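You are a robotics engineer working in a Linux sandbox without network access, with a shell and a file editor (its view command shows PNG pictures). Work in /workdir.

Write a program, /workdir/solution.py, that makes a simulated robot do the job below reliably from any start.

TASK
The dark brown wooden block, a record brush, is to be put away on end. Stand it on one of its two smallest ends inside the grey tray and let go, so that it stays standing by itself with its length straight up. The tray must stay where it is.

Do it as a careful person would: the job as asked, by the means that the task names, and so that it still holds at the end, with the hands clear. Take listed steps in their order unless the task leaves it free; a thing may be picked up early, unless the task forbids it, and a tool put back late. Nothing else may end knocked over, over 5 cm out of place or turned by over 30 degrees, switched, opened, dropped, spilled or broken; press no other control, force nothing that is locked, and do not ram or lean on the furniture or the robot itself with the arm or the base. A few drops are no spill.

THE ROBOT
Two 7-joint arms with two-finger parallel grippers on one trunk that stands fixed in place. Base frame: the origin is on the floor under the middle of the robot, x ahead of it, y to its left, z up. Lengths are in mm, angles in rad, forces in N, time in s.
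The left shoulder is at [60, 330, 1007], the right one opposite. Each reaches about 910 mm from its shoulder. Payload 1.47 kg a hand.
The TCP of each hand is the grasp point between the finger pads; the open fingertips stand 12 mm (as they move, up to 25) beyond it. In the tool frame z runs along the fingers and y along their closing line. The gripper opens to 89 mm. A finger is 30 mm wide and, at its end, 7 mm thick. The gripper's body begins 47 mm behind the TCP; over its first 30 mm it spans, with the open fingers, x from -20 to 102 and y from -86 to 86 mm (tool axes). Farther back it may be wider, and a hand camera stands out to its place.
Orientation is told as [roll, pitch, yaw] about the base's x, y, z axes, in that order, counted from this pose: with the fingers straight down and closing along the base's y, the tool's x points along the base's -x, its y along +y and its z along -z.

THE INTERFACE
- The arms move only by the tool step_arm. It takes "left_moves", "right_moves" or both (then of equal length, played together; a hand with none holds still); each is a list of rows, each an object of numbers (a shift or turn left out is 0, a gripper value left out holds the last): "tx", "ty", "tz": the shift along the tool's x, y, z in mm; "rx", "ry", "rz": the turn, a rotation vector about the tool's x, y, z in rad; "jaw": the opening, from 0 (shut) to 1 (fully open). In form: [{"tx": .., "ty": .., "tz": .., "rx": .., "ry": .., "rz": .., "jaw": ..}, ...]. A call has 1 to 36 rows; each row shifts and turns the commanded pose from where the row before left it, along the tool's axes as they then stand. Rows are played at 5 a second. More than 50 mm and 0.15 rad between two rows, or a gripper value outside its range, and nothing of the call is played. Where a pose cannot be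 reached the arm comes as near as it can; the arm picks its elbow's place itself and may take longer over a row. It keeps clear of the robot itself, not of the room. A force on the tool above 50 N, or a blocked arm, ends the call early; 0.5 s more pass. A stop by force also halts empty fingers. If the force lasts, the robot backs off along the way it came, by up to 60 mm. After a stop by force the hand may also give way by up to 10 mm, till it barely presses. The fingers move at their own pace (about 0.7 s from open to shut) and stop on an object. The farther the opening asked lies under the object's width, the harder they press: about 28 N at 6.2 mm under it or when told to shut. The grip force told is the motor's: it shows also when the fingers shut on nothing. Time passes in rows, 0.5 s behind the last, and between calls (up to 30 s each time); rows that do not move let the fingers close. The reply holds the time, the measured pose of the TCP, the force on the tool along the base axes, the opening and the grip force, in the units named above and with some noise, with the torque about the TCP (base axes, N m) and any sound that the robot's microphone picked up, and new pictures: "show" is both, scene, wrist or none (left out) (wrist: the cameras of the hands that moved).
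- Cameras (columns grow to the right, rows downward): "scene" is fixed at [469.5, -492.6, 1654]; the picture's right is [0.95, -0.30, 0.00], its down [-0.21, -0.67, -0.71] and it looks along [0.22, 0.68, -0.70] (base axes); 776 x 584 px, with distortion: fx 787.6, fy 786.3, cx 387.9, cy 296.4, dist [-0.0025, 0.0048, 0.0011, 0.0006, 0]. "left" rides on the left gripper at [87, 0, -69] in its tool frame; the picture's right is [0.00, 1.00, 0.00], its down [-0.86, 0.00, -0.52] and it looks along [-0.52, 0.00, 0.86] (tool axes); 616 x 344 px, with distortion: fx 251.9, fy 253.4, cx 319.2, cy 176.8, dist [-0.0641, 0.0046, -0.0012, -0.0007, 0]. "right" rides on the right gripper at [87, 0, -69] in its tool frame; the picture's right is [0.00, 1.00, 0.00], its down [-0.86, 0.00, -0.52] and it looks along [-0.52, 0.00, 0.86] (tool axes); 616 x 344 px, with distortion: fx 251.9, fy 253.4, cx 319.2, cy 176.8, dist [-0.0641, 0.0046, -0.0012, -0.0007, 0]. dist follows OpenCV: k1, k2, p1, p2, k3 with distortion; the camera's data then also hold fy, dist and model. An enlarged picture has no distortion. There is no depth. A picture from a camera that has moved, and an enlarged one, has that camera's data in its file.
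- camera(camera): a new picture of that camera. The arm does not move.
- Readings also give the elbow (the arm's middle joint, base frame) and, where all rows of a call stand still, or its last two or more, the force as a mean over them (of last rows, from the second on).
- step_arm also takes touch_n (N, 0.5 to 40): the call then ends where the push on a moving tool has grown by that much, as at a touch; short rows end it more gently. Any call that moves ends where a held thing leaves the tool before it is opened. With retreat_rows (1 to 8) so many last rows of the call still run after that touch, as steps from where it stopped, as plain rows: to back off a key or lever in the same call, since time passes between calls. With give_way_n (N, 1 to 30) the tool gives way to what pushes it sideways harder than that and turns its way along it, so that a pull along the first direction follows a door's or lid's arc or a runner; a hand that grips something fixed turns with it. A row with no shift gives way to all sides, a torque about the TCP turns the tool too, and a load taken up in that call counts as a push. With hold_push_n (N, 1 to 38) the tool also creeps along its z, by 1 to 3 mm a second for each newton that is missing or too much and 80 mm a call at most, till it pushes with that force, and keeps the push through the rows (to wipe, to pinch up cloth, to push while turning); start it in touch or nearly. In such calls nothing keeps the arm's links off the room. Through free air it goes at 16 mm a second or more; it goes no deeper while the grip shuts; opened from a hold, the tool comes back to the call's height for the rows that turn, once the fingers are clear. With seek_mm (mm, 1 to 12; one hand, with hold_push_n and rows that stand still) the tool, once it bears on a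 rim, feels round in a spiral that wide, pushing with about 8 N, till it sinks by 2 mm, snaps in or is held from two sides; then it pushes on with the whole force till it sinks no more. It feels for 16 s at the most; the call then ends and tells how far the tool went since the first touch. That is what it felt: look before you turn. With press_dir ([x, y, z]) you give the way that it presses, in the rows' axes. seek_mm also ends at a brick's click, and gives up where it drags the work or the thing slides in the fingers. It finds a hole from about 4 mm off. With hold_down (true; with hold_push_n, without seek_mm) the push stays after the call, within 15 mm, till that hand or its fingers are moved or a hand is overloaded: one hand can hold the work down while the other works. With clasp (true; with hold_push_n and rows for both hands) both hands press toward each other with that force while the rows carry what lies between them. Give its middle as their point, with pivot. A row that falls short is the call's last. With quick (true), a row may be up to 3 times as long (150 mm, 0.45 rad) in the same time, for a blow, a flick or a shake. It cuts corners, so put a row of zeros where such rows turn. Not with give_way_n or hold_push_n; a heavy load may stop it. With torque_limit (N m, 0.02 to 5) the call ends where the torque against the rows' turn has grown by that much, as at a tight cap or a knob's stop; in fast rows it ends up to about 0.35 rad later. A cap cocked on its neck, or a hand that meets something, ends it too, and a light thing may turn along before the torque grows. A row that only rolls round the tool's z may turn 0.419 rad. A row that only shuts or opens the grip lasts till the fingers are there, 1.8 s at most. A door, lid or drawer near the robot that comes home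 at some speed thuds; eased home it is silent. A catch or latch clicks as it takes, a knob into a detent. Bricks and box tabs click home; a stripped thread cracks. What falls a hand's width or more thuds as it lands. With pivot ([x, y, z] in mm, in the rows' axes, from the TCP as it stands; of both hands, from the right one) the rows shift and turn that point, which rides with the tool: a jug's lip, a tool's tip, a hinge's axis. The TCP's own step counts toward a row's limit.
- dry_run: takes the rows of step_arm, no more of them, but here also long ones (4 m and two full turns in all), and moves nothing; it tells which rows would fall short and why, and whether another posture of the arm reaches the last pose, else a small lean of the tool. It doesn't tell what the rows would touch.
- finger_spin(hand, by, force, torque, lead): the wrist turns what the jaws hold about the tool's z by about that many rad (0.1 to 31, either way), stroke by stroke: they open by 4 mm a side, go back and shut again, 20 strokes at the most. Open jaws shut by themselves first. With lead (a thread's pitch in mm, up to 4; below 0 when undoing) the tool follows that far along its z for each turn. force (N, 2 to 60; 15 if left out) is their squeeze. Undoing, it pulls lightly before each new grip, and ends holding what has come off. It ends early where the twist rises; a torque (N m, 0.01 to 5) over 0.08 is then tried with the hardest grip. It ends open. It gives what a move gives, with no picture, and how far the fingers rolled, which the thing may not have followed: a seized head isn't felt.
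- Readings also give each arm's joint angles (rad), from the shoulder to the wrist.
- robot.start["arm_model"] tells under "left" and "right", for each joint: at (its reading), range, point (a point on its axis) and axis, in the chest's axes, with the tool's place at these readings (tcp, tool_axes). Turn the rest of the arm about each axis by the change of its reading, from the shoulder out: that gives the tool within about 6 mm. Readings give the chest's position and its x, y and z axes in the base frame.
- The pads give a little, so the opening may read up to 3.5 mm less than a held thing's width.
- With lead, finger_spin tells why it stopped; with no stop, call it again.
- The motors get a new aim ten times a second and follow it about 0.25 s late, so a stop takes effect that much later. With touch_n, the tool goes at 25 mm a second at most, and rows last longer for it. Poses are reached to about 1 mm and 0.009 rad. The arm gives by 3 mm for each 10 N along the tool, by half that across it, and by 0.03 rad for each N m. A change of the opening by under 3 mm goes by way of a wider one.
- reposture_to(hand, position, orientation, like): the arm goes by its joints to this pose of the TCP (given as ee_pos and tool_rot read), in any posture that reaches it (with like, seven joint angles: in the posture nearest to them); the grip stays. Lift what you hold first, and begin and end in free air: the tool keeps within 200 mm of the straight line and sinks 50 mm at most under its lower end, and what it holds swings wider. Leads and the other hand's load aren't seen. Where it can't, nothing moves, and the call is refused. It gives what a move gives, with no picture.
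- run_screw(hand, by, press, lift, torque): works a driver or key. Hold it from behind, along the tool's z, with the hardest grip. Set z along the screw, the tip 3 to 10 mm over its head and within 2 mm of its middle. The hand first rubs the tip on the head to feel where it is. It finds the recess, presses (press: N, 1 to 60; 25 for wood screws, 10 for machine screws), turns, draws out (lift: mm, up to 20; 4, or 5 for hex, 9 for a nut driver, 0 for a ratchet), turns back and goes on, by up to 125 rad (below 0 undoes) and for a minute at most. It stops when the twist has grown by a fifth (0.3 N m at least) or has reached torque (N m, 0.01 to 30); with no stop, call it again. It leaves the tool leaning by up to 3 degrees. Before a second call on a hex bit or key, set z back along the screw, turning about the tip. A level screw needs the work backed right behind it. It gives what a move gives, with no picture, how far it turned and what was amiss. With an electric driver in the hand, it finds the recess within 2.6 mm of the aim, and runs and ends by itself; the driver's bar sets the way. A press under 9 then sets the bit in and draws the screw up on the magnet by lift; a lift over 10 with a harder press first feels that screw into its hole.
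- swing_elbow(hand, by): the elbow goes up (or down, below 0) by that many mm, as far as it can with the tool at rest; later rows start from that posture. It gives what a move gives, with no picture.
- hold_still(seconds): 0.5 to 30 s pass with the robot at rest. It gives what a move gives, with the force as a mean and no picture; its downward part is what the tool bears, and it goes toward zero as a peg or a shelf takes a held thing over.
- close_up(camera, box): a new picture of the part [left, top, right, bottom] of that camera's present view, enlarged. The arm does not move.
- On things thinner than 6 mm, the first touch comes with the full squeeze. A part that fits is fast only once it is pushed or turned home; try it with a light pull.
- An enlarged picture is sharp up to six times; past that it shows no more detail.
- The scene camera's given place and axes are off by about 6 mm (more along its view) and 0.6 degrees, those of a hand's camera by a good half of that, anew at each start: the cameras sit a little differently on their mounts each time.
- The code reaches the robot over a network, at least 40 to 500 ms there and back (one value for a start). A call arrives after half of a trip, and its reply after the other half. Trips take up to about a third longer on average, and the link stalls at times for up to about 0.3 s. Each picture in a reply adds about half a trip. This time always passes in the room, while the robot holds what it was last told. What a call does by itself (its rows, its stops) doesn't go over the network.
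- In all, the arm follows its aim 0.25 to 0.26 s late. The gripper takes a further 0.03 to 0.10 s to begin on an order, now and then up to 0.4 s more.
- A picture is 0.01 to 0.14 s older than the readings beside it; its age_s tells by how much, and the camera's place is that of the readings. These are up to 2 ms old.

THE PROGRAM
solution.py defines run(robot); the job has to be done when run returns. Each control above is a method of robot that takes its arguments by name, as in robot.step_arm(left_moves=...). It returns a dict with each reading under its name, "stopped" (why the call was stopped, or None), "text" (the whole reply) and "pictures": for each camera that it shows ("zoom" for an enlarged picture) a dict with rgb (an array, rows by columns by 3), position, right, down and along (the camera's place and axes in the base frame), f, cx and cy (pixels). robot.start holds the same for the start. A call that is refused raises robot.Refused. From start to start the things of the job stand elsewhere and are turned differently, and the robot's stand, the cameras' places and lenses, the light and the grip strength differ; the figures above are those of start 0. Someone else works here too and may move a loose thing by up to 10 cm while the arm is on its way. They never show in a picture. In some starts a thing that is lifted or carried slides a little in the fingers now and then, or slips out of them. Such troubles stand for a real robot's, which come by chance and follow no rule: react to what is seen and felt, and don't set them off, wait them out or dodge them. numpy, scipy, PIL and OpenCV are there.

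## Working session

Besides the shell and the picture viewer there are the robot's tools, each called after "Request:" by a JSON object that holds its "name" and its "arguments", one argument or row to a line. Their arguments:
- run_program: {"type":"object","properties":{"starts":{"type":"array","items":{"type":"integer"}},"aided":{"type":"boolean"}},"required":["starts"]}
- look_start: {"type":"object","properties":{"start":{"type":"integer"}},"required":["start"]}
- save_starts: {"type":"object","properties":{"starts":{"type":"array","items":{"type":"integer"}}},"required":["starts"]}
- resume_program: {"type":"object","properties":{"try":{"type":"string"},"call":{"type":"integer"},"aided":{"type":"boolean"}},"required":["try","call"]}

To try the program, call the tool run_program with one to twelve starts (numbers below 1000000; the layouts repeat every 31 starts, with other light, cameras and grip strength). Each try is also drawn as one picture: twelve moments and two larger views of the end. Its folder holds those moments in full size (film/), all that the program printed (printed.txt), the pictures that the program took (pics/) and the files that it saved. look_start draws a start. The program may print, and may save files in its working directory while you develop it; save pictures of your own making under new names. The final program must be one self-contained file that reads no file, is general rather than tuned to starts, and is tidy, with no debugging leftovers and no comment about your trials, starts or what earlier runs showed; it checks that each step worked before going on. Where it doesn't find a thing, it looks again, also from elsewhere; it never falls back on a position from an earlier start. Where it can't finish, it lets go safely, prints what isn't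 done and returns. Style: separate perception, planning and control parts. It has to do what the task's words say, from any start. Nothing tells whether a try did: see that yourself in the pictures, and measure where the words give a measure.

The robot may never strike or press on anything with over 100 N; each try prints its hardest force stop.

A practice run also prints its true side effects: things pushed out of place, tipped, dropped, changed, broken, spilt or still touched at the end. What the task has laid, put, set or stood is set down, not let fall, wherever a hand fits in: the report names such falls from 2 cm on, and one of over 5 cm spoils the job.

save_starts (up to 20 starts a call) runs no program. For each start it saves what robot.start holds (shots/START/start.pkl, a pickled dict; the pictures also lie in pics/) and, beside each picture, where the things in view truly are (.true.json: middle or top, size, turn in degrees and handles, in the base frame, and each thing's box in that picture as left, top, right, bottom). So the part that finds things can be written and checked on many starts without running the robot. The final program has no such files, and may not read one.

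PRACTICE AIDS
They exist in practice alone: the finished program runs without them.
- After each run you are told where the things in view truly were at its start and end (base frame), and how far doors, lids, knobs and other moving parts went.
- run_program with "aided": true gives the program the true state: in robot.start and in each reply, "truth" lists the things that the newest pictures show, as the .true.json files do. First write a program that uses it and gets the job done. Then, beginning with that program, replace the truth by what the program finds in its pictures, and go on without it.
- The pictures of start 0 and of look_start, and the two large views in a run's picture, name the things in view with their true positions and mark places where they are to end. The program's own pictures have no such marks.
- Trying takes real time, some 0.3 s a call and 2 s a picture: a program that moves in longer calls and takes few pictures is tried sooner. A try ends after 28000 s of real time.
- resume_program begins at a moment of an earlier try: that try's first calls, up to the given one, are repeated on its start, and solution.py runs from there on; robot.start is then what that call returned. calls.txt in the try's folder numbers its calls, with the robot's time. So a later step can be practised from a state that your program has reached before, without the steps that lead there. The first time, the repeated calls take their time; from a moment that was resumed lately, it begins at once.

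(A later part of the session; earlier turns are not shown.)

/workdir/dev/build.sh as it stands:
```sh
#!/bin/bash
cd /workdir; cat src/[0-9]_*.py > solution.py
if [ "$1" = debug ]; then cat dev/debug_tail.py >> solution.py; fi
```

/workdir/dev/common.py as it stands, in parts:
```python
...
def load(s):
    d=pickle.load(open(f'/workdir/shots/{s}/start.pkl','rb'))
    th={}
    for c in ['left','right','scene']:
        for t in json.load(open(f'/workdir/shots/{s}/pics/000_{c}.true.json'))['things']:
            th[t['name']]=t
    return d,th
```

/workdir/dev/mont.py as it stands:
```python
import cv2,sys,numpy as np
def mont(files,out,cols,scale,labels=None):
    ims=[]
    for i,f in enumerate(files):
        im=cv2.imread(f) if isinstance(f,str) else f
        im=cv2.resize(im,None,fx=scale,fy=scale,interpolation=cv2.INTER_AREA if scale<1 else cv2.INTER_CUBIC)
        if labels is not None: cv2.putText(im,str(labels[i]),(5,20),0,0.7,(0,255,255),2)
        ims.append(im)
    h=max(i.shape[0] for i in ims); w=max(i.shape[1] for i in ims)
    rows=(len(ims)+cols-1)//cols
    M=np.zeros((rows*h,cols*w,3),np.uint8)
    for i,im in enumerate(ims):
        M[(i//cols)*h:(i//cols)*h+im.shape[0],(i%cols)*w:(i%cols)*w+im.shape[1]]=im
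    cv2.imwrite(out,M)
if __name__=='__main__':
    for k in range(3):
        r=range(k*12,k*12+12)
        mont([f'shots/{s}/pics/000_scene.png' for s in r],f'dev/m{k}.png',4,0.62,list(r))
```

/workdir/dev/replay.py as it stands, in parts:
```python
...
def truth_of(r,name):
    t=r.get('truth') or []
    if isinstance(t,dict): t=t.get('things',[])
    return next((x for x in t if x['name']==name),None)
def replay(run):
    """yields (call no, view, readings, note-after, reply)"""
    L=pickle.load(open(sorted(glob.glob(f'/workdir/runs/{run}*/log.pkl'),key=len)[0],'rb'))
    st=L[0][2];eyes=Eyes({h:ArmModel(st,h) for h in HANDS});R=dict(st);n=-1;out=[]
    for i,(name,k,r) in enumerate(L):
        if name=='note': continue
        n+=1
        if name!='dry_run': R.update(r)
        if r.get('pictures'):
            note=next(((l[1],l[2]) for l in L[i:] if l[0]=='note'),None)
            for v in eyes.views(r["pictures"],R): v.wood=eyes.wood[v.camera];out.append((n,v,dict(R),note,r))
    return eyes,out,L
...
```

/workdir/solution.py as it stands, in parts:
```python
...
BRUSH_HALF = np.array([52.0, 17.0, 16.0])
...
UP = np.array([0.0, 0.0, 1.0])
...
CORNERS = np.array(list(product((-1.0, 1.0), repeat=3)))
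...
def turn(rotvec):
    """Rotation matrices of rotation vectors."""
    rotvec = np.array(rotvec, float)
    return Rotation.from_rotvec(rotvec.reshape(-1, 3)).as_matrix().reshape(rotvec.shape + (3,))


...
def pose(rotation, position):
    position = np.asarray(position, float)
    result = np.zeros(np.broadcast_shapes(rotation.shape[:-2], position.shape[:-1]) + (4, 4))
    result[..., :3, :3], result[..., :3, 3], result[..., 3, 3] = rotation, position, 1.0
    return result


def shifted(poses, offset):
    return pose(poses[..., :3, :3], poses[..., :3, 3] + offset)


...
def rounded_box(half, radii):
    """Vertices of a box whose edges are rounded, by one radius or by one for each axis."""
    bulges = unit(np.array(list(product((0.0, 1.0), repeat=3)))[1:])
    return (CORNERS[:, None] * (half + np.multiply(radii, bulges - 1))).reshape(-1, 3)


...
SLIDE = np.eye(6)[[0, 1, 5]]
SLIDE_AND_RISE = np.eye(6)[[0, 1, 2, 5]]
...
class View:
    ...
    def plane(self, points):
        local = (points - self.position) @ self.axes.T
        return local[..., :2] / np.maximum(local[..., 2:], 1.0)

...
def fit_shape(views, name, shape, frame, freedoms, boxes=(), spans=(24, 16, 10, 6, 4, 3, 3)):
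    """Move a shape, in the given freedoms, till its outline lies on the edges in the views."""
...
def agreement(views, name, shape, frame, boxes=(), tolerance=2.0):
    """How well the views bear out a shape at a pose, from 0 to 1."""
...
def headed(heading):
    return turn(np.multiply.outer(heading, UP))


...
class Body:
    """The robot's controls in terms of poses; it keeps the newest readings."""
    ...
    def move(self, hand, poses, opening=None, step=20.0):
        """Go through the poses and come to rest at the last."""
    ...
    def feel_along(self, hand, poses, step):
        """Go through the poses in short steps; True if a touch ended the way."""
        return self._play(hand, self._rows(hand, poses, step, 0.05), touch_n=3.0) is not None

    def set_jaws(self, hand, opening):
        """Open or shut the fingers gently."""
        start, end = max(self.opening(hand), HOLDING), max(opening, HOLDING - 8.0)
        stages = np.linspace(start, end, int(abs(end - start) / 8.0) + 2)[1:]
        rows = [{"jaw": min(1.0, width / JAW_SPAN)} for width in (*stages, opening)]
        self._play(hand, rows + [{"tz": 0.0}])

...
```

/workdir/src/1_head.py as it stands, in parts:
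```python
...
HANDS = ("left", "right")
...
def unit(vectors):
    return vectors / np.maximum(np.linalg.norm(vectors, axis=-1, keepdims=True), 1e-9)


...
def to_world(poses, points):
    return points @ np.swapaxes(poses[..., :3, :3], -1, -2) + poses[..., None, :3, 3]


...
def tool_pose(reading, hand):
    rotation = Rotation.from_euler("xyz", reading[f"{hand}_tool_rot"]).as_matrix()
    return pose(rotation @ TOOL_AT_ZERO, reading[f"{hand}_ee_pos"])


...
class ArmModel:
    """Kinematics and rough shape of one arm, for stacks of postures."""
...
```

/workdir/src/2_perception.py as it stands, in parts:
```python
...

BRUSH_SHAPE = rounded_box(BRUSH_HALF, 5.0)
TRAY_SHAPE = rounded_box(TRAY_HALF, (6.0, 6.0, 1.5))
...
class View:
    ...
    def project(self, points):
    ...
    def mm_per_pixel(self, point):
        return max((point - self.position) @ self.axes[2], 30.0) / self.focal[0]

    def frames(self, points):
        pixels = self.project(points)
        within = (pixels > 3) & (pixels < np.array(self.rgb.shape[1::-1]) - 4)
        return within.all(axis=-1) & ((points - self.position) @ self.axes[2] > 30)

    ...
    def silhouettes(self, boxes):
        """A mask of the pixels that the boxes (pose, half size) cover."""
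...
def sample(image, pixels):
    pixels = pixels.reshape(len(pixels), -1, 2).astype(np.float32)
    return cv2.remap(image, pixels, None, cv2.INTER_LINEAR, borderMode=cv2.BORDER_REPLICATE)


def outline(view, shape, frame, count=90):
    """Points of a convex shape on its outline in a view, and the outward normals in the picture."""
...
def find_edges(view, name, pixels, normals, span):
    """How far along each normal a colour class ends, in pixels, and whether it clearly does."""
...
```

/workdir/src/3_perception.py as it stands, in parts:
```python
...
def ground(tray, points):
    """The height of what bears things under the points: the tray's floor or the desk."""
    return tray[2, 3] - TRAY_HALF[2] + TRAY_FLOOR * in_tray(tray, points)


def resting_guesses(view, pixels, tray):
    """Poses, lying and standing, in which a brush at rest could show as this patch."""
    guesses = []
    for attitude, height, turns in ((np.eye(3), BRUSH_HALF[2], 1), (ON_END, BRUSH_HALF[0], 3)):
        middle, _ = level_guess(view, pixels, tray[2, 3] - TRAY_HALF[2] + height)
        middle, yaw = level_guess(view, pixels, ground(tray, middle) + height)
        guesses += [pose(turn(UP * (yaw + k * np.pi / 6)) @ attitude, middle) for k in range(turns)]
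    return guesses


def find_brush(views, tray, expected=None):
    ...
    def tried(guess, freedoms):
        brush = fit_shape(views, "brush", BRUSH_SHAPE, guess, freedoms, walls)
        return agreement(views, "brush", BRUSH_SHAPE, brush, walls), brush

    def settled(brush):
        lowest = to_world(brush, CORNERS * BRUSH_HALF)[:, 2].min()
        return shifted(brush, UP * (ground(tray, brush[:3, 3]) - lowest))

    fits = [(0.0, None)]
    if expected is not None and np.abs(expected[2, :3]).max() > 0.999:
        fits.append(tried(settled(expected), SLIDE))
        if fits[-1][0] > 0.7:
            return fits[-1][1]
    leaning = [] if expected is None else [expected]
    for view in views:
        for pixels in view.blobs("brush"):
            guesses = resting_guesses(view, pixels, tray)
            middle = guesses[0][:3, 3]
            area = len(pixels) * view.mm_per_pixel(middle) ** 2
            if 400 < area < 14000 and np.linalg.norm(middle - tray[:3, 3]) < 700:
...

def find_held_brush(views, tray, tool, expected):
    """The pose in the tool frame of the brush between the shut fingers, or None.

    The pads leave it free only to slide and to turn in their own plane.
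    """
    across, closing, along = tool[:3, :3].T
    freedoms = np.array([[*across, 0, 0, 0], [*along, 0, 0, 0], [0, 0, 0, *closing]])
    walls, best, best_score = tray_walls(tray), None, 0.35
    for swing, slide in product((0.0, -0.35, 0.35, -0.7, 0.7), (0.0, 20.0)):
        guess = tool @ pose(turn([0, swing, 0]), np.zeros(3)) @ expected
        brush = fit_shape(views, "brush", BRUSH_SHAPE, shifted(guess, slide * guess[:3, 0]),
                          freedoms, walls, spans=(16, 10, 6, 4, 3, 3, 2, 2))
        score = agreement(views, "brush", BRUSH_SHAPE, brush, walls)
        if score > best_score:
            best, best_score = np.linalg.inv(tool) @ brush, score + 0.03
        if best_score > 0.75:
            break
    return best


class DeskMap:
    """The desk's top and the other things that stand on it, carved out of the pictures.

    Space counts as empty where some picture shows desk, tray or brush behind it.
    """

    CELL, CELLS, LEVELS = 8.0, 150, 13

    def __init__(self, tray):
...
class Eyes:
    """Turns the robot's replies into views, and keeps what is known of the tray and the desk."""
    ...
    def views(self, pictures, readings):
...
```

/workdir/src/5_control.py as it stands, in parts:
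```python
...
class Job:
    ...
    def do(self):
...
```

View /workdir/dev/m5.png

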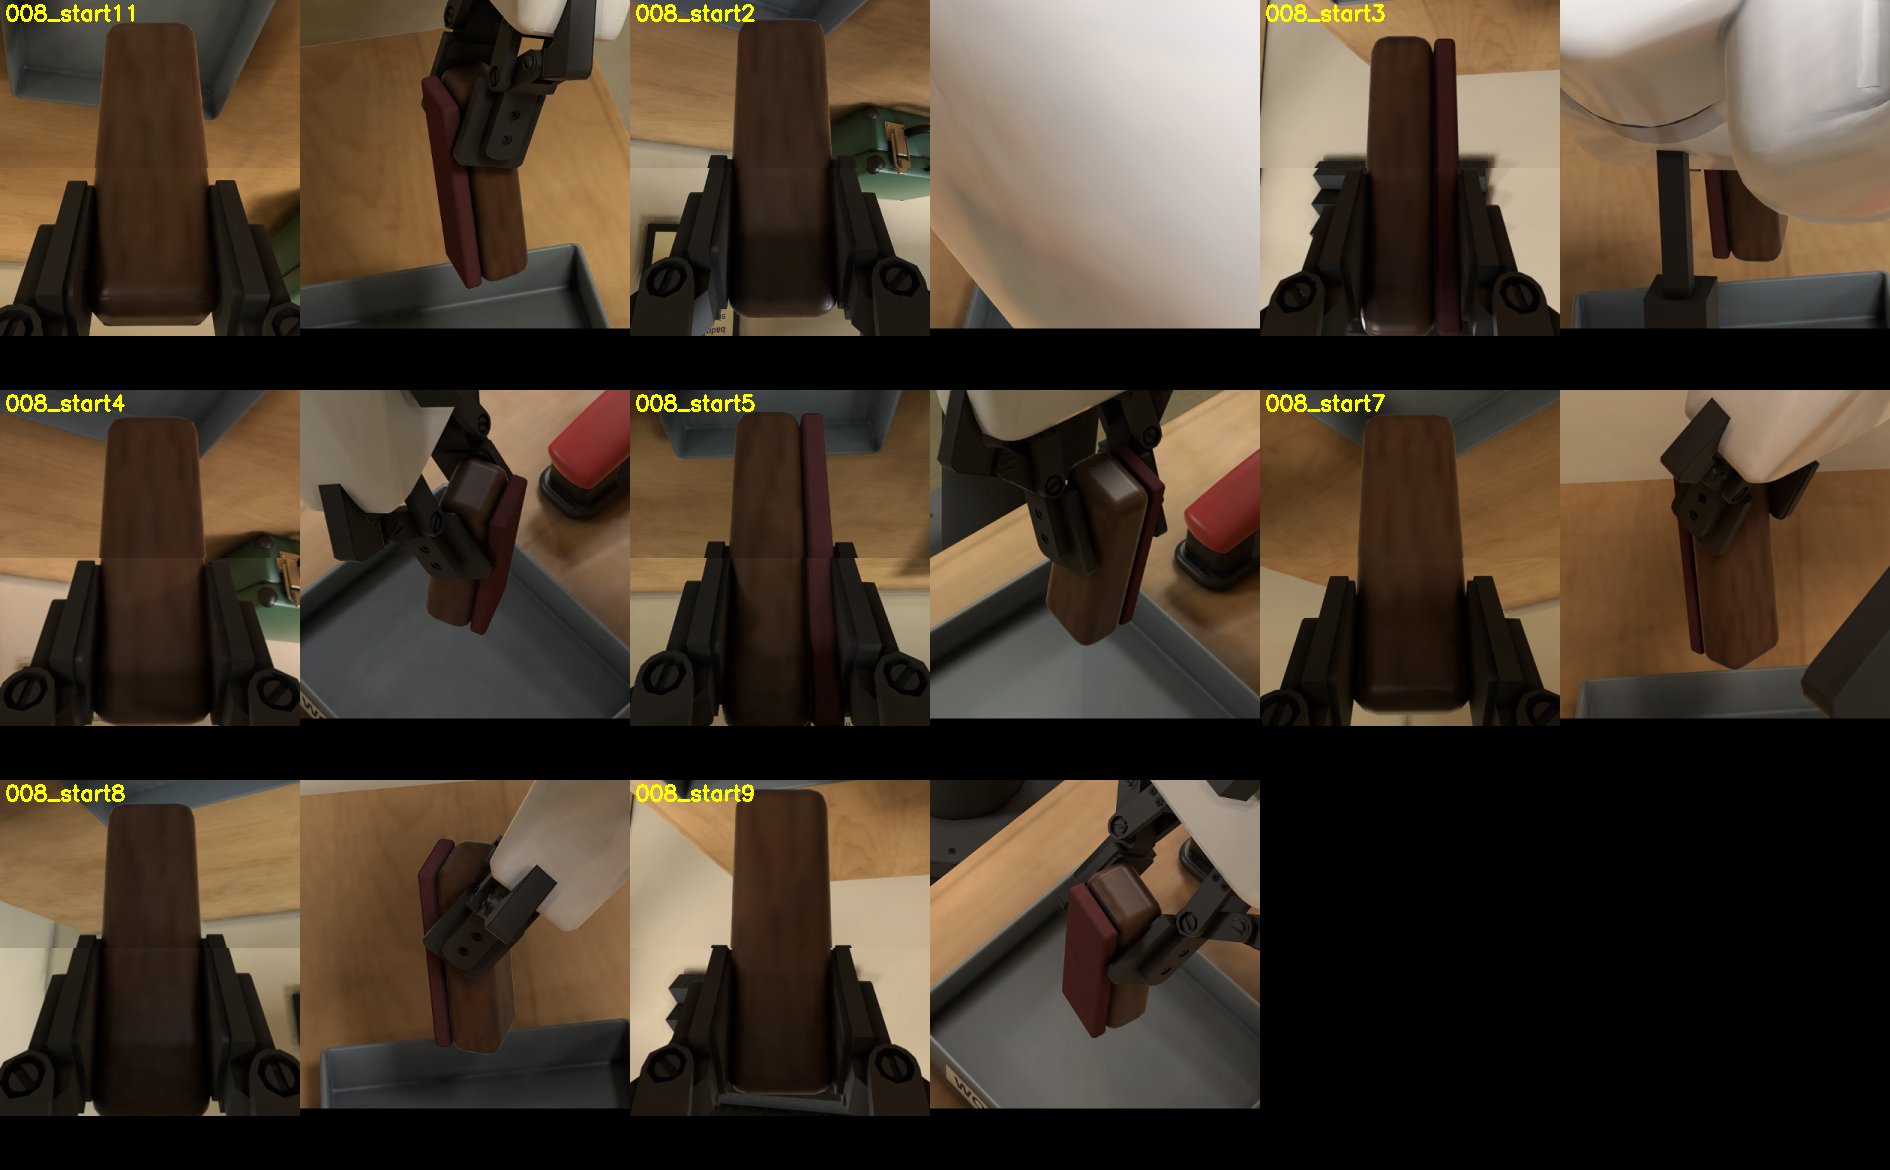

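```bash
cd /workdir; python - <<'E'
p='src/3_perception.py';s=open(p).read()
s=s.replace('''class DeskMap:''','''def edge_plane(rays, tolerance):
    """The normal of the plane that most of the rays lie in, or None if too few do."""
    ends = np.array(list(product(range(0, len(rays) // 2, 2), range(len(rays) // 2, len(rays), 2))))
    normals = unit(np.cross(rays[ends[:, 0]], rays[ends[:, 1]]))
    misses = np.abs(normals @ rays.T) / tolerance
    within = misses[np.minimum(misses, 1.0).sum(axis=1).argmin()] < 1.0
    return np.linalg.svd(rays[within])[2][2] if within.sum() > max(20, 0.6 * len(rays)) else None


def brush_axis(view, brush):
    """The direction of the brush's length, from how its long edges converge in a close view."""
    points, normals = outline(view, BRUSH_SHAPE, brush, 400)
    pixels = view.project(to_world(brush, points))
    fingers = cv2.dilate(view.silhouettes(view.boxes), np.ones((15, 15), np.uint8))
    offsets, clear = find_edges(view, "brush", pixels, normals,
                                4.0 / view.mm_per_pixel(brush[:3, 3]))
    clear &= (sample(fingers, pixels)[:, 0] == 0) & view.frames(to_world(brush, points))
    planes = []
    for side in (-1, 1):
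        edge = np.flatnonzero(clear & (side * points[:, 1] > 0) & (np.abs(points[:, 0]) < 43.0))
        edge = edge[np.argsort(points[edge, 0])]
        if len(edge) > 20:
            rays = view.rays(pixels[edge] + offsets[edge, None] * normals[edge])
            planes.append(edge_plane(rays, 0.8 / view.focal[0]))
    if len(planes) < 2 or any(plane is None for plane in planes):
        return None
    axis = unit(np.cross(*planes))
    return axis * np.sign(axis @ brush[:3, 0])


class DeskMap:''')
open(p,'w').write(s)
E
dev/build.sh; cd dev; cat > t13.py <<'E'
from replay import *
def slant(H):
    T=np.linalg.inv(H);return np.degrees(np.arctan2(-T[2,2],T[0,2]))
def go(run):
    L=pickle.load(open(f'/workdir/runs/{run}/log.pkl','rb'));st=L[0][2];eyes=Eyes({h:ArmModel(st,h) for h in HANDS});R=dict(st);eyes.views(st['pictures'],st)
    note=None;prior=None;n=-1
    for i,(name,k,r) in enumerate(L):
        if name=='note':
            note=r
            if k=='straddle': prior=None
            if k=='sight_hold' and prior is None: prior=r['hold']
            continue
        n+=1
        if name!='dry_run': R.update(r)
        if name in('camera','close_up') and k['camera'] in HANDS and note and note['hold'] is not None and k['camera']==note['hand'] and prior is not None and R[k['camera']+'_finger_force']>5:
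            pic=list(r['pictures'].values())[0];eyes.offsets=note['offsets'];v=eyes.views({k['camera']:pic},R)[0];tool=tool_pose(R,k['camera'])
            yield n,name,v,tool,prior,note,r
if __name__=='__main__':
  ims=[]
  for run in sys.argv[1:]:
    out=[]
    for n,name,v,tool,prior,note,r in go(run):
        a=brush_axis(v,tool@(note['sighted']))
        if a is not None:
            l=a@(tool@prior)[:3,:3];out.append('%d%s %.1f/%.1f'%(n,'Z' if name=='close_up' else '',np.degrees(np.arctan2(l[2],l[0])),np.degrees(np.arctan2(l[1],l[0]))))
        else: out.append('%d%s -'%(n,'Z' if name=='close_up' else ''))
    print(run,' | '.join(out))
E
python t13.py 008_start{11,2,3,4,5,7,8,9}
```

```text
008_start11 33 0.2/0.7 | 36 -3.6/0.0 | 39 -2.2/0.1 | 40 -2.5/0.1 | 41Z -2.1/0.2 | 42Z - | 47 -8.5/0.8
008_start2 18 -1.0/0.5 | 21 -3.3/0.5 | 22 -3.5/0.5 | 23Z -2.3/0.4 | 24Z - | 29 -3.4/1.1
008_start3 33 -0.7/-0.2 | 36 -1.5/-0.1 | 37 -1.4/-0.1 | 38Z -2.1/-0.1 | 39Z - | 44 -2.0/-0.3
008_start4 18 1.0/0.0 | 21 0.2/0.1 | 22 0.6/0.1 | 23Z -0.5/0.1 | 24Z - | 29 -1.5/0.2
008_start5 28 2.8/-0.4 | 50 -1.0/-0.8 | 53 0.2/-0.2 | 56 -1.1/-0.4 | 57 -0.9/-0.5 | 58Z 0.2/-0.2 | 59Z - | 64 -2.4/-0.5
008_start7 50 -1.1/0.3 | 53 -2.1/0.4 | 54 -2.3/0.4 | 55Z -0.1/0.5 | 56Z - | 61 -4.0/-0.4
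008_start8 33 -0.8/0.1 | 35 -0.2/0.1 | 36 -0.1/0.1 | 37Z 0.2/0.1 | 38Z - | 43 0.1/0.3
008_start9 18 -8.5/-0.5 | 21 -8.1/-0.6 | 23 -7.0/-0.4 | 24 -5.6/-0.2 | 25Z -8.5/-0.7 | 26Z - | 46 1.7/-0.6 | 49 1.9/-0.5 | 51 2.8/-0.6 | 52 3.8/-0.4 | 53Z -1.1/-0.9 | 54Z -2.1/-0.9 | 89 0.3/0.0 | 92 -0.2/-0.1 | 95 -0.5/-0.1 | 96 -0.5/-0.1 | 97Z -0.7/-0.2 | 98Z - | 103 -1.8/0.1
```

```bash
cd /workdir/runs; for s in 2 4; do echo "== $s"; grep -v "grasp (" 008_start$s/trace.txt | sed 's/ tray \[.*//; s/([0-9.]*s)//; s/step_arm stopped: stopped in//' | cut -c1-170; done
```

```text
== 2
#0 survey : [ 800.8 -133.3  864.5] yaw 24 el 0.0 | err [-4.2 -2.3 -1.5] yaw -1.5 truetilt 0
#7 find_brush : [ 804.8 -129.4  869.1] yaw 26 el 0.0 | err [-0.2  1.6  3.1] yaw -0.2 truetilt 0
#9 find_brush : [ 805.3 -130.6  864.5] yaw 26 el 0.0 | err [ 0.3  0.4 -1.5] yaw 0.2 truetilt 0
#13 straddle : True z 879.8 q [-0.2  0.8  0.5  1.7  0.4 -0.2 -0.8]
#15 sight_hold : d 22.4 h 33.4 sl 40.3 w 33.7 held d 22.0 h 30.9 sl 38.0 [ 805.  -131.1  865.2] yaw 26 el 0.3 | err [-0.  -0.1 -0.8] yaw -0.1 truetilt 0
#16 choose_carry : upright True goal [714.6  72.8 934.7] head 72 slack 48 z [ 914.5 1016. ]
#18 sight_hold : d 23.0 h 34.5 sl 41.9 w 33.7 held d 22.0 h 30.9 sl 38.0 [ 805.1 -131.4  899.5] yaw 26 el 0.2 | err [ 0.1 -0.4 -0.5] yaw -0.1 truetilt 0
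#21 sight_hold : d 22.5 h 33.3 sl 39.6 w 33.7 held d 22.0 h 30.9 sl 38.0 [719.   87.  986.2] yaw -115 el -89.0 | err [-0.   1.   0.2] yaw -8.2 truetilt 89
   #28  row 12 (right hand): the force on the tool changed by as mu [0.4, 0.1, 0.1] [-0.2, 0.7, 0.0]
#28 lower : dz 2.1 F [-0.2, 0.7, 0.0]
#29 sight_hold : d 22.7 h 33.6 sl 40.1 w 33.7 held d 22.0 h 30.9 sl 38.0 [719.4  86.8 906.6] yaw -102 el -89.1 | err [0.4 0.8 0.6] yaw -17.1 truetilt 89
#34 find_brush : [719.   85.1 904.8] yaw -102 el -89.1 | err [ 0.  -0.9 -1.2] yaw 5.3 truetilt 90
== 4
#0 survey : [868.3  14.5 865. ] yaw 53 el 0.0 | err [-1.7 -3.5 -1. ] yaw -1.1 truetilt 0
#7 find_brush : [869.3  18.8 865. ] yaw 55 el 0.0 | err [-0.7  0.8 -1. ] yaw 0.9 truetilt 0
#9 find_brush : [870.2  18.4 863.3] yaw 54 el 0.0 | err [ 0.2  0.4 -2.7] yaw -0.1 truetilt 0
#13 straddle : True z 876.9 q [ 0.   1.2  0.6  1.1  0.1  0.1 -0.8]
#15 sight_hold : d 17.3 h 25.6 sl 28.3 w 33.8 held d 14.0 h 29.7 sl 32.0 [878.2  17.1 863.5] yaw 42 el -0.2 | err [ 3.2  3.1 -2.5] yaw -0.3 truetilt 0
#16 choose_carry : upright True goal [644.9 147.7 941.5] head 70 slack 58 z [ 912.3 1022.8]
#18 sight_hold : d 17.6 h 25.8 sl 28.5 w 33.8 held d 14.0 h 29.7 sl 32.0 [876.9  17.5 898.6] yaw 42 el -0.2 | err [ 2.9  2.5 -2.4] yaw -0.3 truetilt 0
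#21 sight_hold : d 17.7 h 25.9 sl 29.1 w 33.8 held d 14.0 h 29.7 sl 32.0 [649.9 160.  982.5] yaw -101 el -89.1 | err [ 0.9  2.  -4.5] yaw -16.7 truetilt 89
   #28  row 17 (right hand): the force on the tool changed by as mu [0.8, -0.1, 0.8] [0.2, 0.0, 0.9]
#28 lower : dz -1.7 F [0.2, 0.0, 0.9]
#29 sight_hold : d 17.3 h 23.3 sl 26.9 w 33.8 held d 14.0 h 29.7 sl 32.0 [649.2 159.5 901.6] yaw -102 el -89.0 | err [ 1.2  2.5 -4.4] yaw -11.7 truetilt 89
#34 find_brush : [648.4 159.2 903.6] yaw -100 el -89.0 | err [-0.6  3.2 -2.4] yaw 10.0 truetilt 90
```

```bash
cd /workdir/dev; cat > t14.py <<'E'
from t13 import *
ims=[];lab=[]
for run in sys.argv[1:]:
    n,name,v,tool,prior,note,r=[o for o in go(run) if o[1]=='close_up'][-2]
    B=tool@prior;rows=[]
    p,nn=outline(v,BRUSH_SHAPE,B,900);px=v.project(to_world(B,p));o,c=find_edges(v,'brush',px,nn,4/v.mm_per_pixel(B[:3,3]))
    for side in(-1,1):
        e=np.flatnonzero((side*p[:,1]>0)&(abs(p[:,0])<46)&v.frames(to_world(B,p)));e=e[np.argsort(p[e,0])]
        m=np.median(o[e]);t=np.arange(-14,8.01,.2)+m
        st=sample(v.rgb,px[e][:,None]+t[:,None]*nn[e][:,None]);st=np.clip(st*1.6,0,255).astype('u1').transpose(1,0,2)[...,::-1].copy()
        st=cv2.resize(st,(460,st.shape[0]))
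        for j,i in enumerate(e): cv2.circle(st,(int((j+.5)*460/len(e)),int((o[i]-t[0])/.2)),0,(0,255,0),-1)
        rows+=[st,np.zeros((4,460,3),'u1')]
    ims.append(np.vstack(rows));lab.append(run[4:])
mont(ims,'m5.png',3,1.2,lab)
E
python t14.py 008_start{11,2,3,4,5,7,8,9}
```

```text
(no output)
```

View /workdir/dev/m5.png

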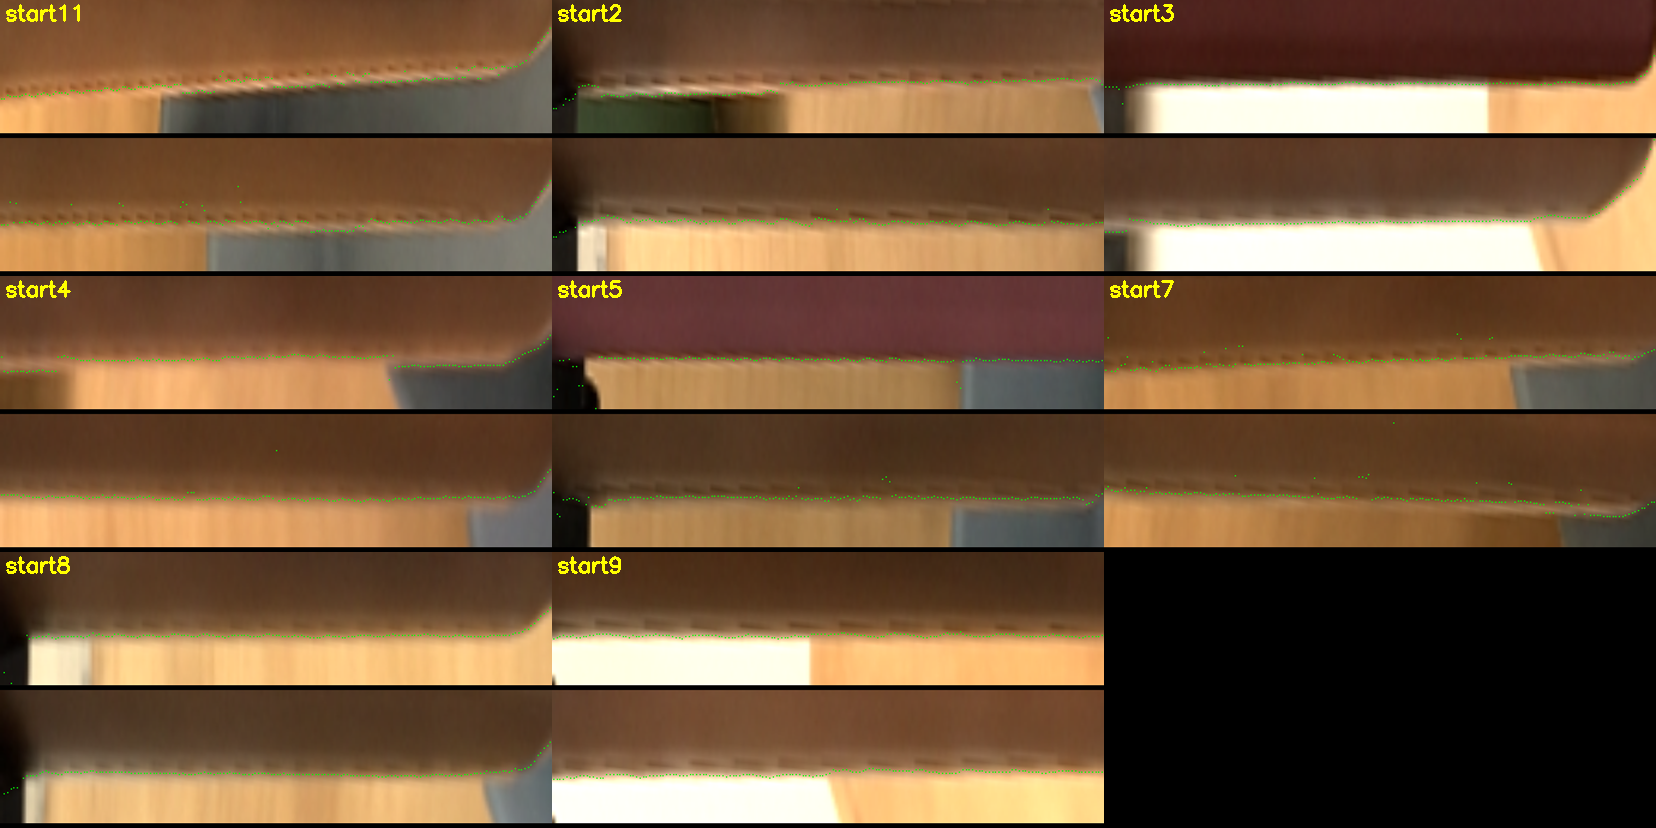

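```bash
cd /workdir; cat src/[1-5]_*.py > solution.py; cat >> solution.py <<'E'

SIGN = 1
def run(robot):
    b = Body(robot); h = "left"
    def truth():
        t = b.readings.get("truth") or []
        if isinstance(t, dict): t = t.get("things", [])
        return next((x for x in t if x["name"] == "record brush"), {})
    b.readings.update(robot.camera(camera="scene"))
    b.set_jaws(h, 70); b.readings.update(robot.hold_still(seconds=1.5))
    home = b.tool(h); c = np.array(truth()["centre"]); foot = c - 52 * UP
    for deg in (3, 4, 5, 6, 8, 10, 12):
        b.move(h, [home]); b.set_jaws(h, 0)
        c = np.array(truth()["centre"]); foot = c - 52 * UP
        tool = b.tool(h); out = unit(tool[:3, 2] * [1, 1, 0]); R = turn(np.cross(UP, out) * np.radians(SIGN * deg))
        goal = pose(R @ tool[:3, :3], foot + R @ (tool[:3, 3] - foot))
        b.move(h, [shifted(tool, 6 * UP), shifted(goal, 8 * UP)], step=4)
        b.feel_along(h, [shifted(goal, -10 * UP)], 1.0); t0 = truth()
        b.set_jaws(h, 70); b.readings.update(robot.hold_still(seconds=1.5)); t1 = truth()
        print(SIGN * deg, t0["centre"], t0["tilt"], "->", t1["centre"], t1["tilt"])
        if t1["centre"][2] < 900: break
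E
```

```text
(no output)
```

Request:
{"name": "resume_program", "arguments": {
  "try": "008_start8",
  "call": 42,
  "aided": true
}}

```text
start 8: the program ran to its end; ended at 153 s after 39 calls; force stops 0; side effects: none; picture: runs/010_start8/film.png
truly, at the start (base frame, mm): record brush middle [792.0, -78.0, 866.0], turned -82.0 degrees; recycling tray middle [686.0, 120.0, 865.0], turned 45.0 degrees; stapler arm middle [524.0, 225.0, 891.0], turned to -0.0 degrees (shut 0.0, open 9.0); stapler middle [523.0, 226.0, 866.0], turned -45.0 degrees; tape dispenser middle [375.0, 375.0, 886.0], turned -45.0 degrees; ink pad middle [262.0, 474.0, 856.0], turned -45.0 degrees
truly, at the end (base frame, mm): record brush middle [738.0, 117.0, 884.0], turned -151.0 degrees; recycling tray middle [687.0, 121.0, 865.0], turned 45.0 degrees; stapler middle [523.0, 226.0, 866.0], turned -45.0 degrees; stapler arm middle [524.0, 225.0, 891.0], turned to -0.0 degrees (shut 0.0, open 9.0); cash box right latch middle [631.0, 429.0, 907.0], turned to 0.2 degrees (shut 0.0, open 100.0); tape dispenser middle [375.0, 375.0, 886.0], turned -45.0 degrees; cash box lid middle [643.0, 543.0, 928.0], turned to -0.2 degrees (shut 0.0, open 100.0); cash box middle [630.0, 531.0, 879.0], turned -45.0 degrees; cash box left latch middle [528.0, 531.0, 907.0], turned to 0.2 degrees (shut 0.0, open 100.0)
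truly, parts that move: stapler arm turns from 0 (shut) to 9 (open) degrees: -0 at the start, -0 to -0 on the way, -0 at the end; cash box right latch turns from 0 (shut) to 100 (open) degrees: 0.2 at the start, 0.2 to 0.2 on the way, 0.2 at the end; cash box lid turns from 0 (shut) to 100 (open) degrees: -0.2 at the start, -0.2 to -0.2 on the way, -0.2 at the end; cash box left latch turns from 0 (shut) to 100 (open) degrees: 0.2 at the start, 0.2 to 0.2 on the way, 0.2 at the end
3 [688.0, 120.0, 906.0] 87 -> [686.0, 119.0, 906.0] 90
4 [689.0, 122.0, 906.0] 86 -> [685.0, 120.0, 906.0] 90
5 [689.0, 121.0, 907.0] 85 -> [685.0, 119.0, 906.0] 90
6 [691.0, 121.0, 907.0] 84 -> [686.0, 119.0, 906.0] 90
8 [693.0, 123.0, 907.0] 82 -> [686.0, 121.0, 906.0] 90
10 [695.0, 123.0, 907.0] 80 -> [738.0, 117.0, 884.0] 16
```

```bash
cd /workdir; sed -i 's/^SIGN = 1/SIGN = -1/' solution.py
```

```text
(no output)
```

Request:
{"name": "resume_program", "arguments": {
  "try": "008_start8",
  "call": 42,
  "aided": true
}}

```text
start 8: the program ran to its end; ended at 110 s after 21 calls; force stops 0; side effects: none; picture: runs/011_start8/film.png
truly, at the start (base frame, mm): record brush middle [792.0, -78.0, 866.0], turned -82.0 degrees; recycling tray middle [686.0, 120.0, 865.0], turned 45.0 degrees; stapler arm middle [524.0, 225.0, 891.0], turned to -0.0 degrees (shut 0.0, open 9.0); stapler middle [523.0, 226.0, 866.0], turned -45.0 degrees; tape dispenser middle [375.0, 375.0, 886.0], turned -45.0 degrees; ink pad middle [262.0, 474.0, 856.0], turned -45.0 degrees
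truly, at the end (base frame, mm): record brush middle [731.0, 118.0, 883.0], turned -160.0 degrees; recycling tray middle [686.0, 121.0, 865.0], turned 45.0 degrees; stapler middle [523.0, 226.0, 866.0], turned -45.0 degrees; stapler arm middle [524.0, 225.0, 891.0], turned to -0.0 degrees (shut 0.0, open 9.0); cash box right latch middle [631.0, 429.0, 907.0], turned to 0.2 degrees (shut 0.0, open 100.0); tape dispenser middle [375.0, 375.0, 886.0], turned -45.0 degrees; cash box lid middle [643.0, 543.0, 928.0], turned to -0.2 degrees (shut 0.0, open 100.0); cash box middle [630.0, 531.0, 879.0], turned -45.0 degrees; cash box left latch middle [528.0, 531.0, 907.0], turned to 0.2 degrees (shut 0.0, open 100.0)
truly, parts that move: stapler arm turns from 0 (shut) to 9 (open) degrees: -0 at the start, -0 to -0 on the way, -0 at the end; cash box right latch turns from 0 (shut) to 100 (open) degrees: 0.2 at the start, 0.2 to 0.2 on the way, 0.2 at the end; cash box lid turns from 0 (shut) to 100 (open) degrees: -0.2 at the start, -0.2 to -0.2 on the way, -0.2 at the end; cash box left latch turns from 0 (shut) to 100 (open) degrees: 0.2 at the start, 0.2 to 0.2 on the way, 0.2 at the end
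-3 [683.0, 119.0, 907.0] 93 -> [685.0, 120.0, 906.0] 90
-4 [682.0, 119.0, 907.0] 94 -> [684.0, 119.0, 906.0] 90
-5 [680.0, 118.0, 907.0] 95 -> [731.0, 118.0, 883.0] 16
```

```bash
cd /workdir; python - <<'E'
p='src/3_perception.py';s=open(p).read()
i=s.index("def find_held_brush");j=s.index("class DeskMap")
s=s[:i]+'''def pad_freedoms(tool):
    """The motions that flat pads leave a held thing: two slides and a turn in their plane."""
    across, closing, along = tool[:3, :3].T
    return np.array([[*across, 0, 0, 0], [*along, 0, 0, 0], [0, 0, 0, *closing]])


def find_held_brush(view, tool, expected):
    """The rough pose of the brush between the shut fingers, or None."""
    best, best_score = None, 0.35
    for swing, slide in product((0.0, -0.35, 0.35, -0.7, 0.7), (0.0, 20.0)):
        guess = tool @ pose(turn([0, swing, 0]), np.zeros(3)) @ expected
        brush = fit_shape([view], "brush", BRUSH_SHAPE, shifted(guess, slide * guess[:3, 0]),
                          pad_freedoms(tool), spans=(16, 10, 6, 4, 3, 3, 2, 2))
        score = agreement([view], "brush", BRUSH_SHAPE, brush)
        if score > best_score:
            best, best_score = brush, score + 0.03
        if best_score > 0.75:
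            break
    return best


def free_end_box(view, brush):
    """The part of a picture that shows the end of the brush that stands out of the fingers."""
    pixels = view.project(to_world(brush, np.maximum(CORNERS * BRUSH_HALF, [-8, -99, -99])))
    box = np.clip([pixels.min(axis=0) - 8, pixels.max(axis=0) + 8], 0, view.rgb.shape[1::-1])
    return box.astype(int).ravel().tolist()


def edge_plane(view, pixels, normals, span):
    """The normal of the plane through the camera and a straight edge of the brush, or None.

    The shiny rim makes the edge seem to jump where its backdrop changes, so the slope is taken
    only between places with a like backdrop.
    """
    offsets, clear = find_edges(view, "brush", pixels, normals, span)
    if clear.sum() < 25:
        return None
    pixels, normals, offsets = pixels[clear], normals[clear], offsets[clear]
    stations = pixels @ [-normals[0, 1], normals[0, 0]]
    backdrop = np.log(sample(view.rgb, pixels + (offsets[:, None] + 7) * normals)[:, 0] + 8)
    i, j = np.triu_indices(len(pixels), 1)
    runs = stations[j] - stations[i]
    slopes = (offsets[j] - offsets[i]) / runs
    weights = runs ** 2 * (np.abs(backdrop[j] - backdrop[i]).max(axis=1) < 0.2)
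    if weights.sum() < 0.1 * (runs ** 2).sum():
        return None
    order = np.argsort(slopes)
    slope = slopes[order][np.searchsorted(np.cumsum(weights[order]), weights.sum() / 2)]
    line = slope * stations + np.median(offsets - slope * stations)
    if np.median(np.abs(offsets - line)) > 1.5:
        return None
    return np.cross(*view.rays((pixels + line[:, None] * normals)[[0, -1]]))


def brush_axis(view, brush):
    """The direction of the brush's length, from how its long edges converge, or None."""
    points, normals = outline(view, BRUSH_SHAPE, brush, 400)
    pixels = view.project(to_world(brush, points))
    fingers = cv2.dilate(view.silhouettes(view.boxes), np.ones((15, 15), np.uint8))
    bare = (sample(fingers, pixels)[:, 0] == 0) & view.frames(to_world(brush, points))
    planes = []
    for side in (-1, 1):
        edge = bare & (side * points[:, 1] > 0) & (np.abs(points[:, 0]) < BRUSH_HALF[0] - 9)
        if edge.sum() >= 25:
            planes.append(edge_plane(view, pixels[edge], normals[edge],
                                     4.0 / view.mm_per_pixel(brush[:3, 3])))
    if len(planes) < 2 or any(plane is None for plane in planes):
        return None
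    axis = unit(np.cross(*planes))
    return axis * np.sign(axis @ brush[:3, 0])


def refine_hold(view, close_view, tool, rough, expected):
    """The held brush's pose in the tool frame; its expected slant stands unless clearly wrong."""
    axis = brush_axis(close_view, rough)
    axis, doubt = (rough[:3, 0], 0.2) if axis is None else (axis, 0.045)
    x, _, z = axis @ (tool @ expected)[:3, :3]
    swing = -np.arctan2(z, x)
    rotation = (tool @ expected)[:3, :3] @ turn([0.0, swing * (abs(swing) > doubt), 0.0])
    brush = fit_shape([view], "brush", BRUSH_SHAPE, pose(rotation, rough[:3, 3]),
                      pad_freedoms(tool)[:2], spans=(8, 6, 4, 3, 2, 2))
    return np.linalg.inv(tool) @ brush


'''+s[j:]
s=s.replace('''    def settled(brush):
        lowest = to_world(brush, CORNERS * BRUSH_HALF)[:, 2].min()
        return shifted(brush, UP * (ground(tray, brush[:3, 3]) - lowest))

    fits = [(0.0, None)]
    if expected is not None and np.abs(expected[2, :3]).max() > 0.999:
        fits.append(tried(settled(expected), SLIDE))
''','''    fits = [(0.0, None)]
    if expected is not None:
        fits.append(tried(settled(expected, tray), SLIDE))
''')
s=s.replace('''def resting_guesses''','''def settled(brush, tray):
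    """The pose nearest to the given one in which the brush rests flat on one of its faces."""
    axis = np.abs(brush[2, :3]).argmax()
    upward = brush[:3, axis] * np.sign(brush[2, axis])
    rotation = turn(unit(np.cross(upward, UP)) * np.arccos(min(1.0, upward[2]))) @ brush[:3, :3]
    return pose(rotation, [*brush[:2, 3], ground(tray, brush[:3, 3]) + BRUSH_HALF[axis]])


def resting_guesses''')
open(p,'w').write(s)
E
dev/build.sh; cd dev; python t13.py 008_start{11,2,3,4,5,7,8,9}; cat > t15.py <<'E'
from replay import *
import solution
# level from the brush's size in hover views
V=[]
for run in sys.argv[1:]:
    eyes,out,L=replay(run)
    for n,v,R,note,r in out:
        t=truth_of(r,'record brush')
        if t is None or v.camera not in HANDS or R[v.camera+'_finger_force']>3 or t['centre'][2]>868: continue
        B=pose(headed(np.radians(t['yaw'])),t['centre']);d=np.linalg.norm(B[:3,3]-v.position)
        if d<200 and v.frames(B[None,:3,3])[0]: V.append((run,n,v,B,d,t['tilt']))
for shrink,rad in((0,5),(0,6),(0.3,5),(0.3,6),(0,7)):
    S=rounded_box(BRUSH_HALF-shrink,rad);E=[]
    for run,n,v,B,d,tilt in V:
        F=fit_shape([v],'brush',S,B,SLIDE_AND_RISE,spans=(6,4,3,3,2,2));E.append([F[2,3]-866,agreement([v],'brush',S,F),d,tilt])
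    E=np.array(E);a=E[:,2]>140
    print(shrink,rad,'far %.1f +- %.1f near %.1f +- %.1f agree %.2f'%(E[a,0].mean(),E[a,0].std(),E[~a,0].mean(),E[~a,0].std(),E[:,1].mean()),a.sum())
    if (shrink,rad)==(0.3,6): print([(v[0][9:],round(e[0],1),round(e[1],2)) for v,e in zip(V,E.tolist()) if e[2]>140])
E
sed -i 's/for v in eyes.views(r\["pictures"\],R)/for v in eyes.views({(k["camera"] if c=="zoom" else c):p for c,p in r["pictures"].items()},R)/; s/if r.get(.pictures.):/if r.get("pictures") and name!="close_up":/' replay.py; python t15.py 008_start{11,2,3,4,5,7,8,9} 007_start{1,6,13,21,30} 006_start0
```

```text
008_start11 33 -1.0/0.8 | 36 - | 39 - | 40 - | 41Z - | 42Z - | 47 -7.1/1.1
008_start2 18 -1.2/0.6 | 21 0.2/0.1 | 22 -0.1/0.0 | 23Z - | 24Z - | 29 -
008_start3 33 -0.7/-0.2 | 36 -1.7/-0.1 | 37 -1.7/-0.1 | 38Z -2.0/-0.1 | 39Z - | 44 -
008_start4 18 -0.8/0.3 | 21 0.3/0.1 | 22 0.3/0.1 | 23Z -0.4/0.2 | 24Z - | 29 -
008_start5 28 - | 50 -1.2/-0.7 | 53 0.3/-0.2 | 56 -0.1/-0.3 | 57 -0.1/-0.3 | 58Z -0.2/-0.2 | 59Z - | 64 -1.8/-0.4
008_start7 50 -1.8/0.4 | 53 - | 54 - | 55Z - | 56Z - | 61 1.2/0.4
008_start8 33 -0.8/0.0 | 35 -0.2/0.1 | 36 -0.2/0.1 | 37Z 0.3/0.1 | 38Z - | 43 1.5/0.4
008_start9 18 - | 21 -10.0/-0.8 | 23 -7.5/-0.4 | 24 -4.8/-0.1 | 25Z -8.3/-0.7 | 26Z - | 46 -2.9/-0.7 | 49 0.7/-0.5 | 51 5.0/-0.2 | 52 6.1/-0.1 | 53Z -1.1/-1.0 | 54Z -1.8/-0.9 | 89 0.4/-0.0 | 92 0.7/-0.3 | 95 0.0/-0.1 | 96 0.5/-0.2 | 97Z 0.7/-0.1 | 98Z - | 103 0.6/-0.1
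0 5 far -3.6 +- 1.5 near -2.7 +- 1.1 agree 0.84 25
0 6 far -2.4 +- 1.5 near -1.6 +- 1.0 agree 0.84 25
0.3 5 far -1.7 +- 1.1 near -1.2 +- 0.9 agree 0.84 25
0.3 6 far -0.4 +- 1.0 near -0.0 +- 0.8 agree 0.84 25
[('11', -0.7, 0.82), ('11', -1.0, 0.87), ('2', 1.5, 0.9), ('3', 1.6, 0.88), ('3', 0.0, 0.72), ('4', -0.3, 0.89), ('5', -0.2, 0.82), ('5', -2.3, 0.83), ('7', -0.8, 0.79), ('7', -0.7, 0.87), ('7', -0.6, 0.88), ('8', 0.8, 0.89), ('8', -0.2, 0.9), ('9', -1.2, 0.87), ('9', -1.4, 0.85), ('9', -1.2, 0.88), ('9', -0.9, 0.89), ('1', 1.3, 0.67), ('6', -0.8, 0.85), ('13', 0.7, 0.89), ('21', -0.2, 0.79), ('21', -0.5, 0.86), ('21', -0.6, 0.89), ('30', -1.0, 0.9), ('0', -2.4, 0.89)]
0 7 far -1.1 +- 1.5 near -0.4 +- 1.0 agree 0.84 25
```

```bash
cd /workdir; sed -i 's/^BRUSH_SHAPE = rounded_box(BRUSH_HALF, 5.0)/BRUSH_SHAPE = rounded_box(BRUSH_HALF - 0.3, 6.0)/' src/2_perception.py; sed -i 's/max(axis=1) < 0.2)/max(axis=1) < 0.3)/; s/weights.sum() < 0.1 \* /weights.sum() < 0.02 * /; s/np.abs(offsets - line)) > 1.5/np.abs(offsets - line)) > 2.5/' src/3_perception.py; dev/build.sh; cd dev; python t13.py 008_start{11,2,3,4,5,7,8,9}; cat > t16.py <<'E'
from t13 import *
import solution
f0=solution.find_edges
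def f(view,name,px,nn,span):
    o,c=f0(view,name,px,nn,span);print('   clear %.2f'%c.mean(),end='');return o,c
solution.find_edges=f
for run in sys.argv[1:]:
    n,name,v,tool,prior,note,r=[o for o in go(run) if o[1]=='close_up'][-2]
    print(run,brush_axis(v,tool@note['sighted']))
E
python t16.py 008_start{11,2,7}
```

```text
008_start11 33 -0.7/0.8 | 36 -5.7/0.6 | 39 -3.4/0.7 | 40 -3.1/0.7 | 41Z -2.9/0.4 | 42Z - | 47 -8.0/1.0
008_start2 18 -1.2/0.5 | 21 -0.7/0.1 | 22 -1.0/0.1 | 23Z -0.9/0.1 | 24Z - | 29 -0.1/0.9
008_start3 33 -0.6/-0.2 | 36 -1.7/-0.0 | 37 -1.7/-0.1 | 38Z -2.0/-0.1 | 39Z - | 44 -2.2/-0.2
008_start4 18 -0.4/0.2 | 21 0.5/0.1 | 22 0.6/0.1 | 23Z -0.4/0.1 | 24Z - | 29 -2.2/0.3
008_start5 28 2.5/-0.4 | 50 -0.9/-0.7 | 53 0.0/-0.2 | 56 -0.7/-0.3 | 57 - | 58Z 0.1/-0.2 | 59Z - | 64 -2.8/-0.5
008_start7 50 -1.7/0.4 | 53 -1.4/0.4 | 54 -1.4/0.4 | 55Z -0.3/0.5 | 56Z - | 61 1.4/0.4
008_start8 33 -0.6/0.1 | 35 -0.0/0.2 | 36 -0.2/0.1 | 37Z 0.3/0.1 | 38Z - | 43 1.4/0.4
008_start9 18 -9.4/-0.4 | 21 -8.6/-0.7 | 23 -8.2/-0.5 | 24 -4.1/-0.1 | 25Z -8.2/-0.8 | 26Z - | 46 -3.5/-0.1 | 49 0.2/-0.6 | 51 4.5/-0.1 | 52 11.9/0.6 | 53Z -1.1/-0.9 | 54Z -2.2/-0.9 | 89 0.2/-0.0 | 92 1.1/-0.3 | 95 0.1/-0.1 | 96 0.6/-0.2 | 97Z 0.6/-0.1 | 98Z - | 103 0.4/-0.0
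   clear 0.96   clear 0.92   clear 0.92   clear 0.92   clear 0.92   clear 0.92   clear 0.92   clear 0.92   clear 0.92   clear 0.92   clear 0.98   clear 0.88   clear 0.98   clear 0.86   clear 0.96   clear 0.86   clear 0.96   clear 0.86   clear 0.96   clear 0.86   clear 1.00   clear 1.00008_start11 [-0. -0. -1.]
   clear 1.00   clear 1.00   clear 1.00   clear 1.00   clear 1.00   clear 1.00   clear 1.00   clear 1.00   clear 1.00   clear 0.98   clear 0.98   clear 0.98   clear 0.98   clear 0.94   clear 0.90   clear 0.94   clear 0.88   clear 0.94   clear 0.88   clear 0.94   clear 1.00   clear 1.00008_start2 [-0. -0. -1.]
   clear 1.00   clear 0.92   clear 1.00   clear 0.94   clear 1.00   clear 0.92   clear 1.00   clear 0.90   clear 1.00   clear 0.90   clear 1.00   clear 0.92   clear 1.00   clear 0.92   clear 1.00   clear 0.92   clear 1.00   clear 0.92   clear 1.00   clear 0.90   clear 1.00   clear 1.00008_start7 [-0. -0. -1.]
```

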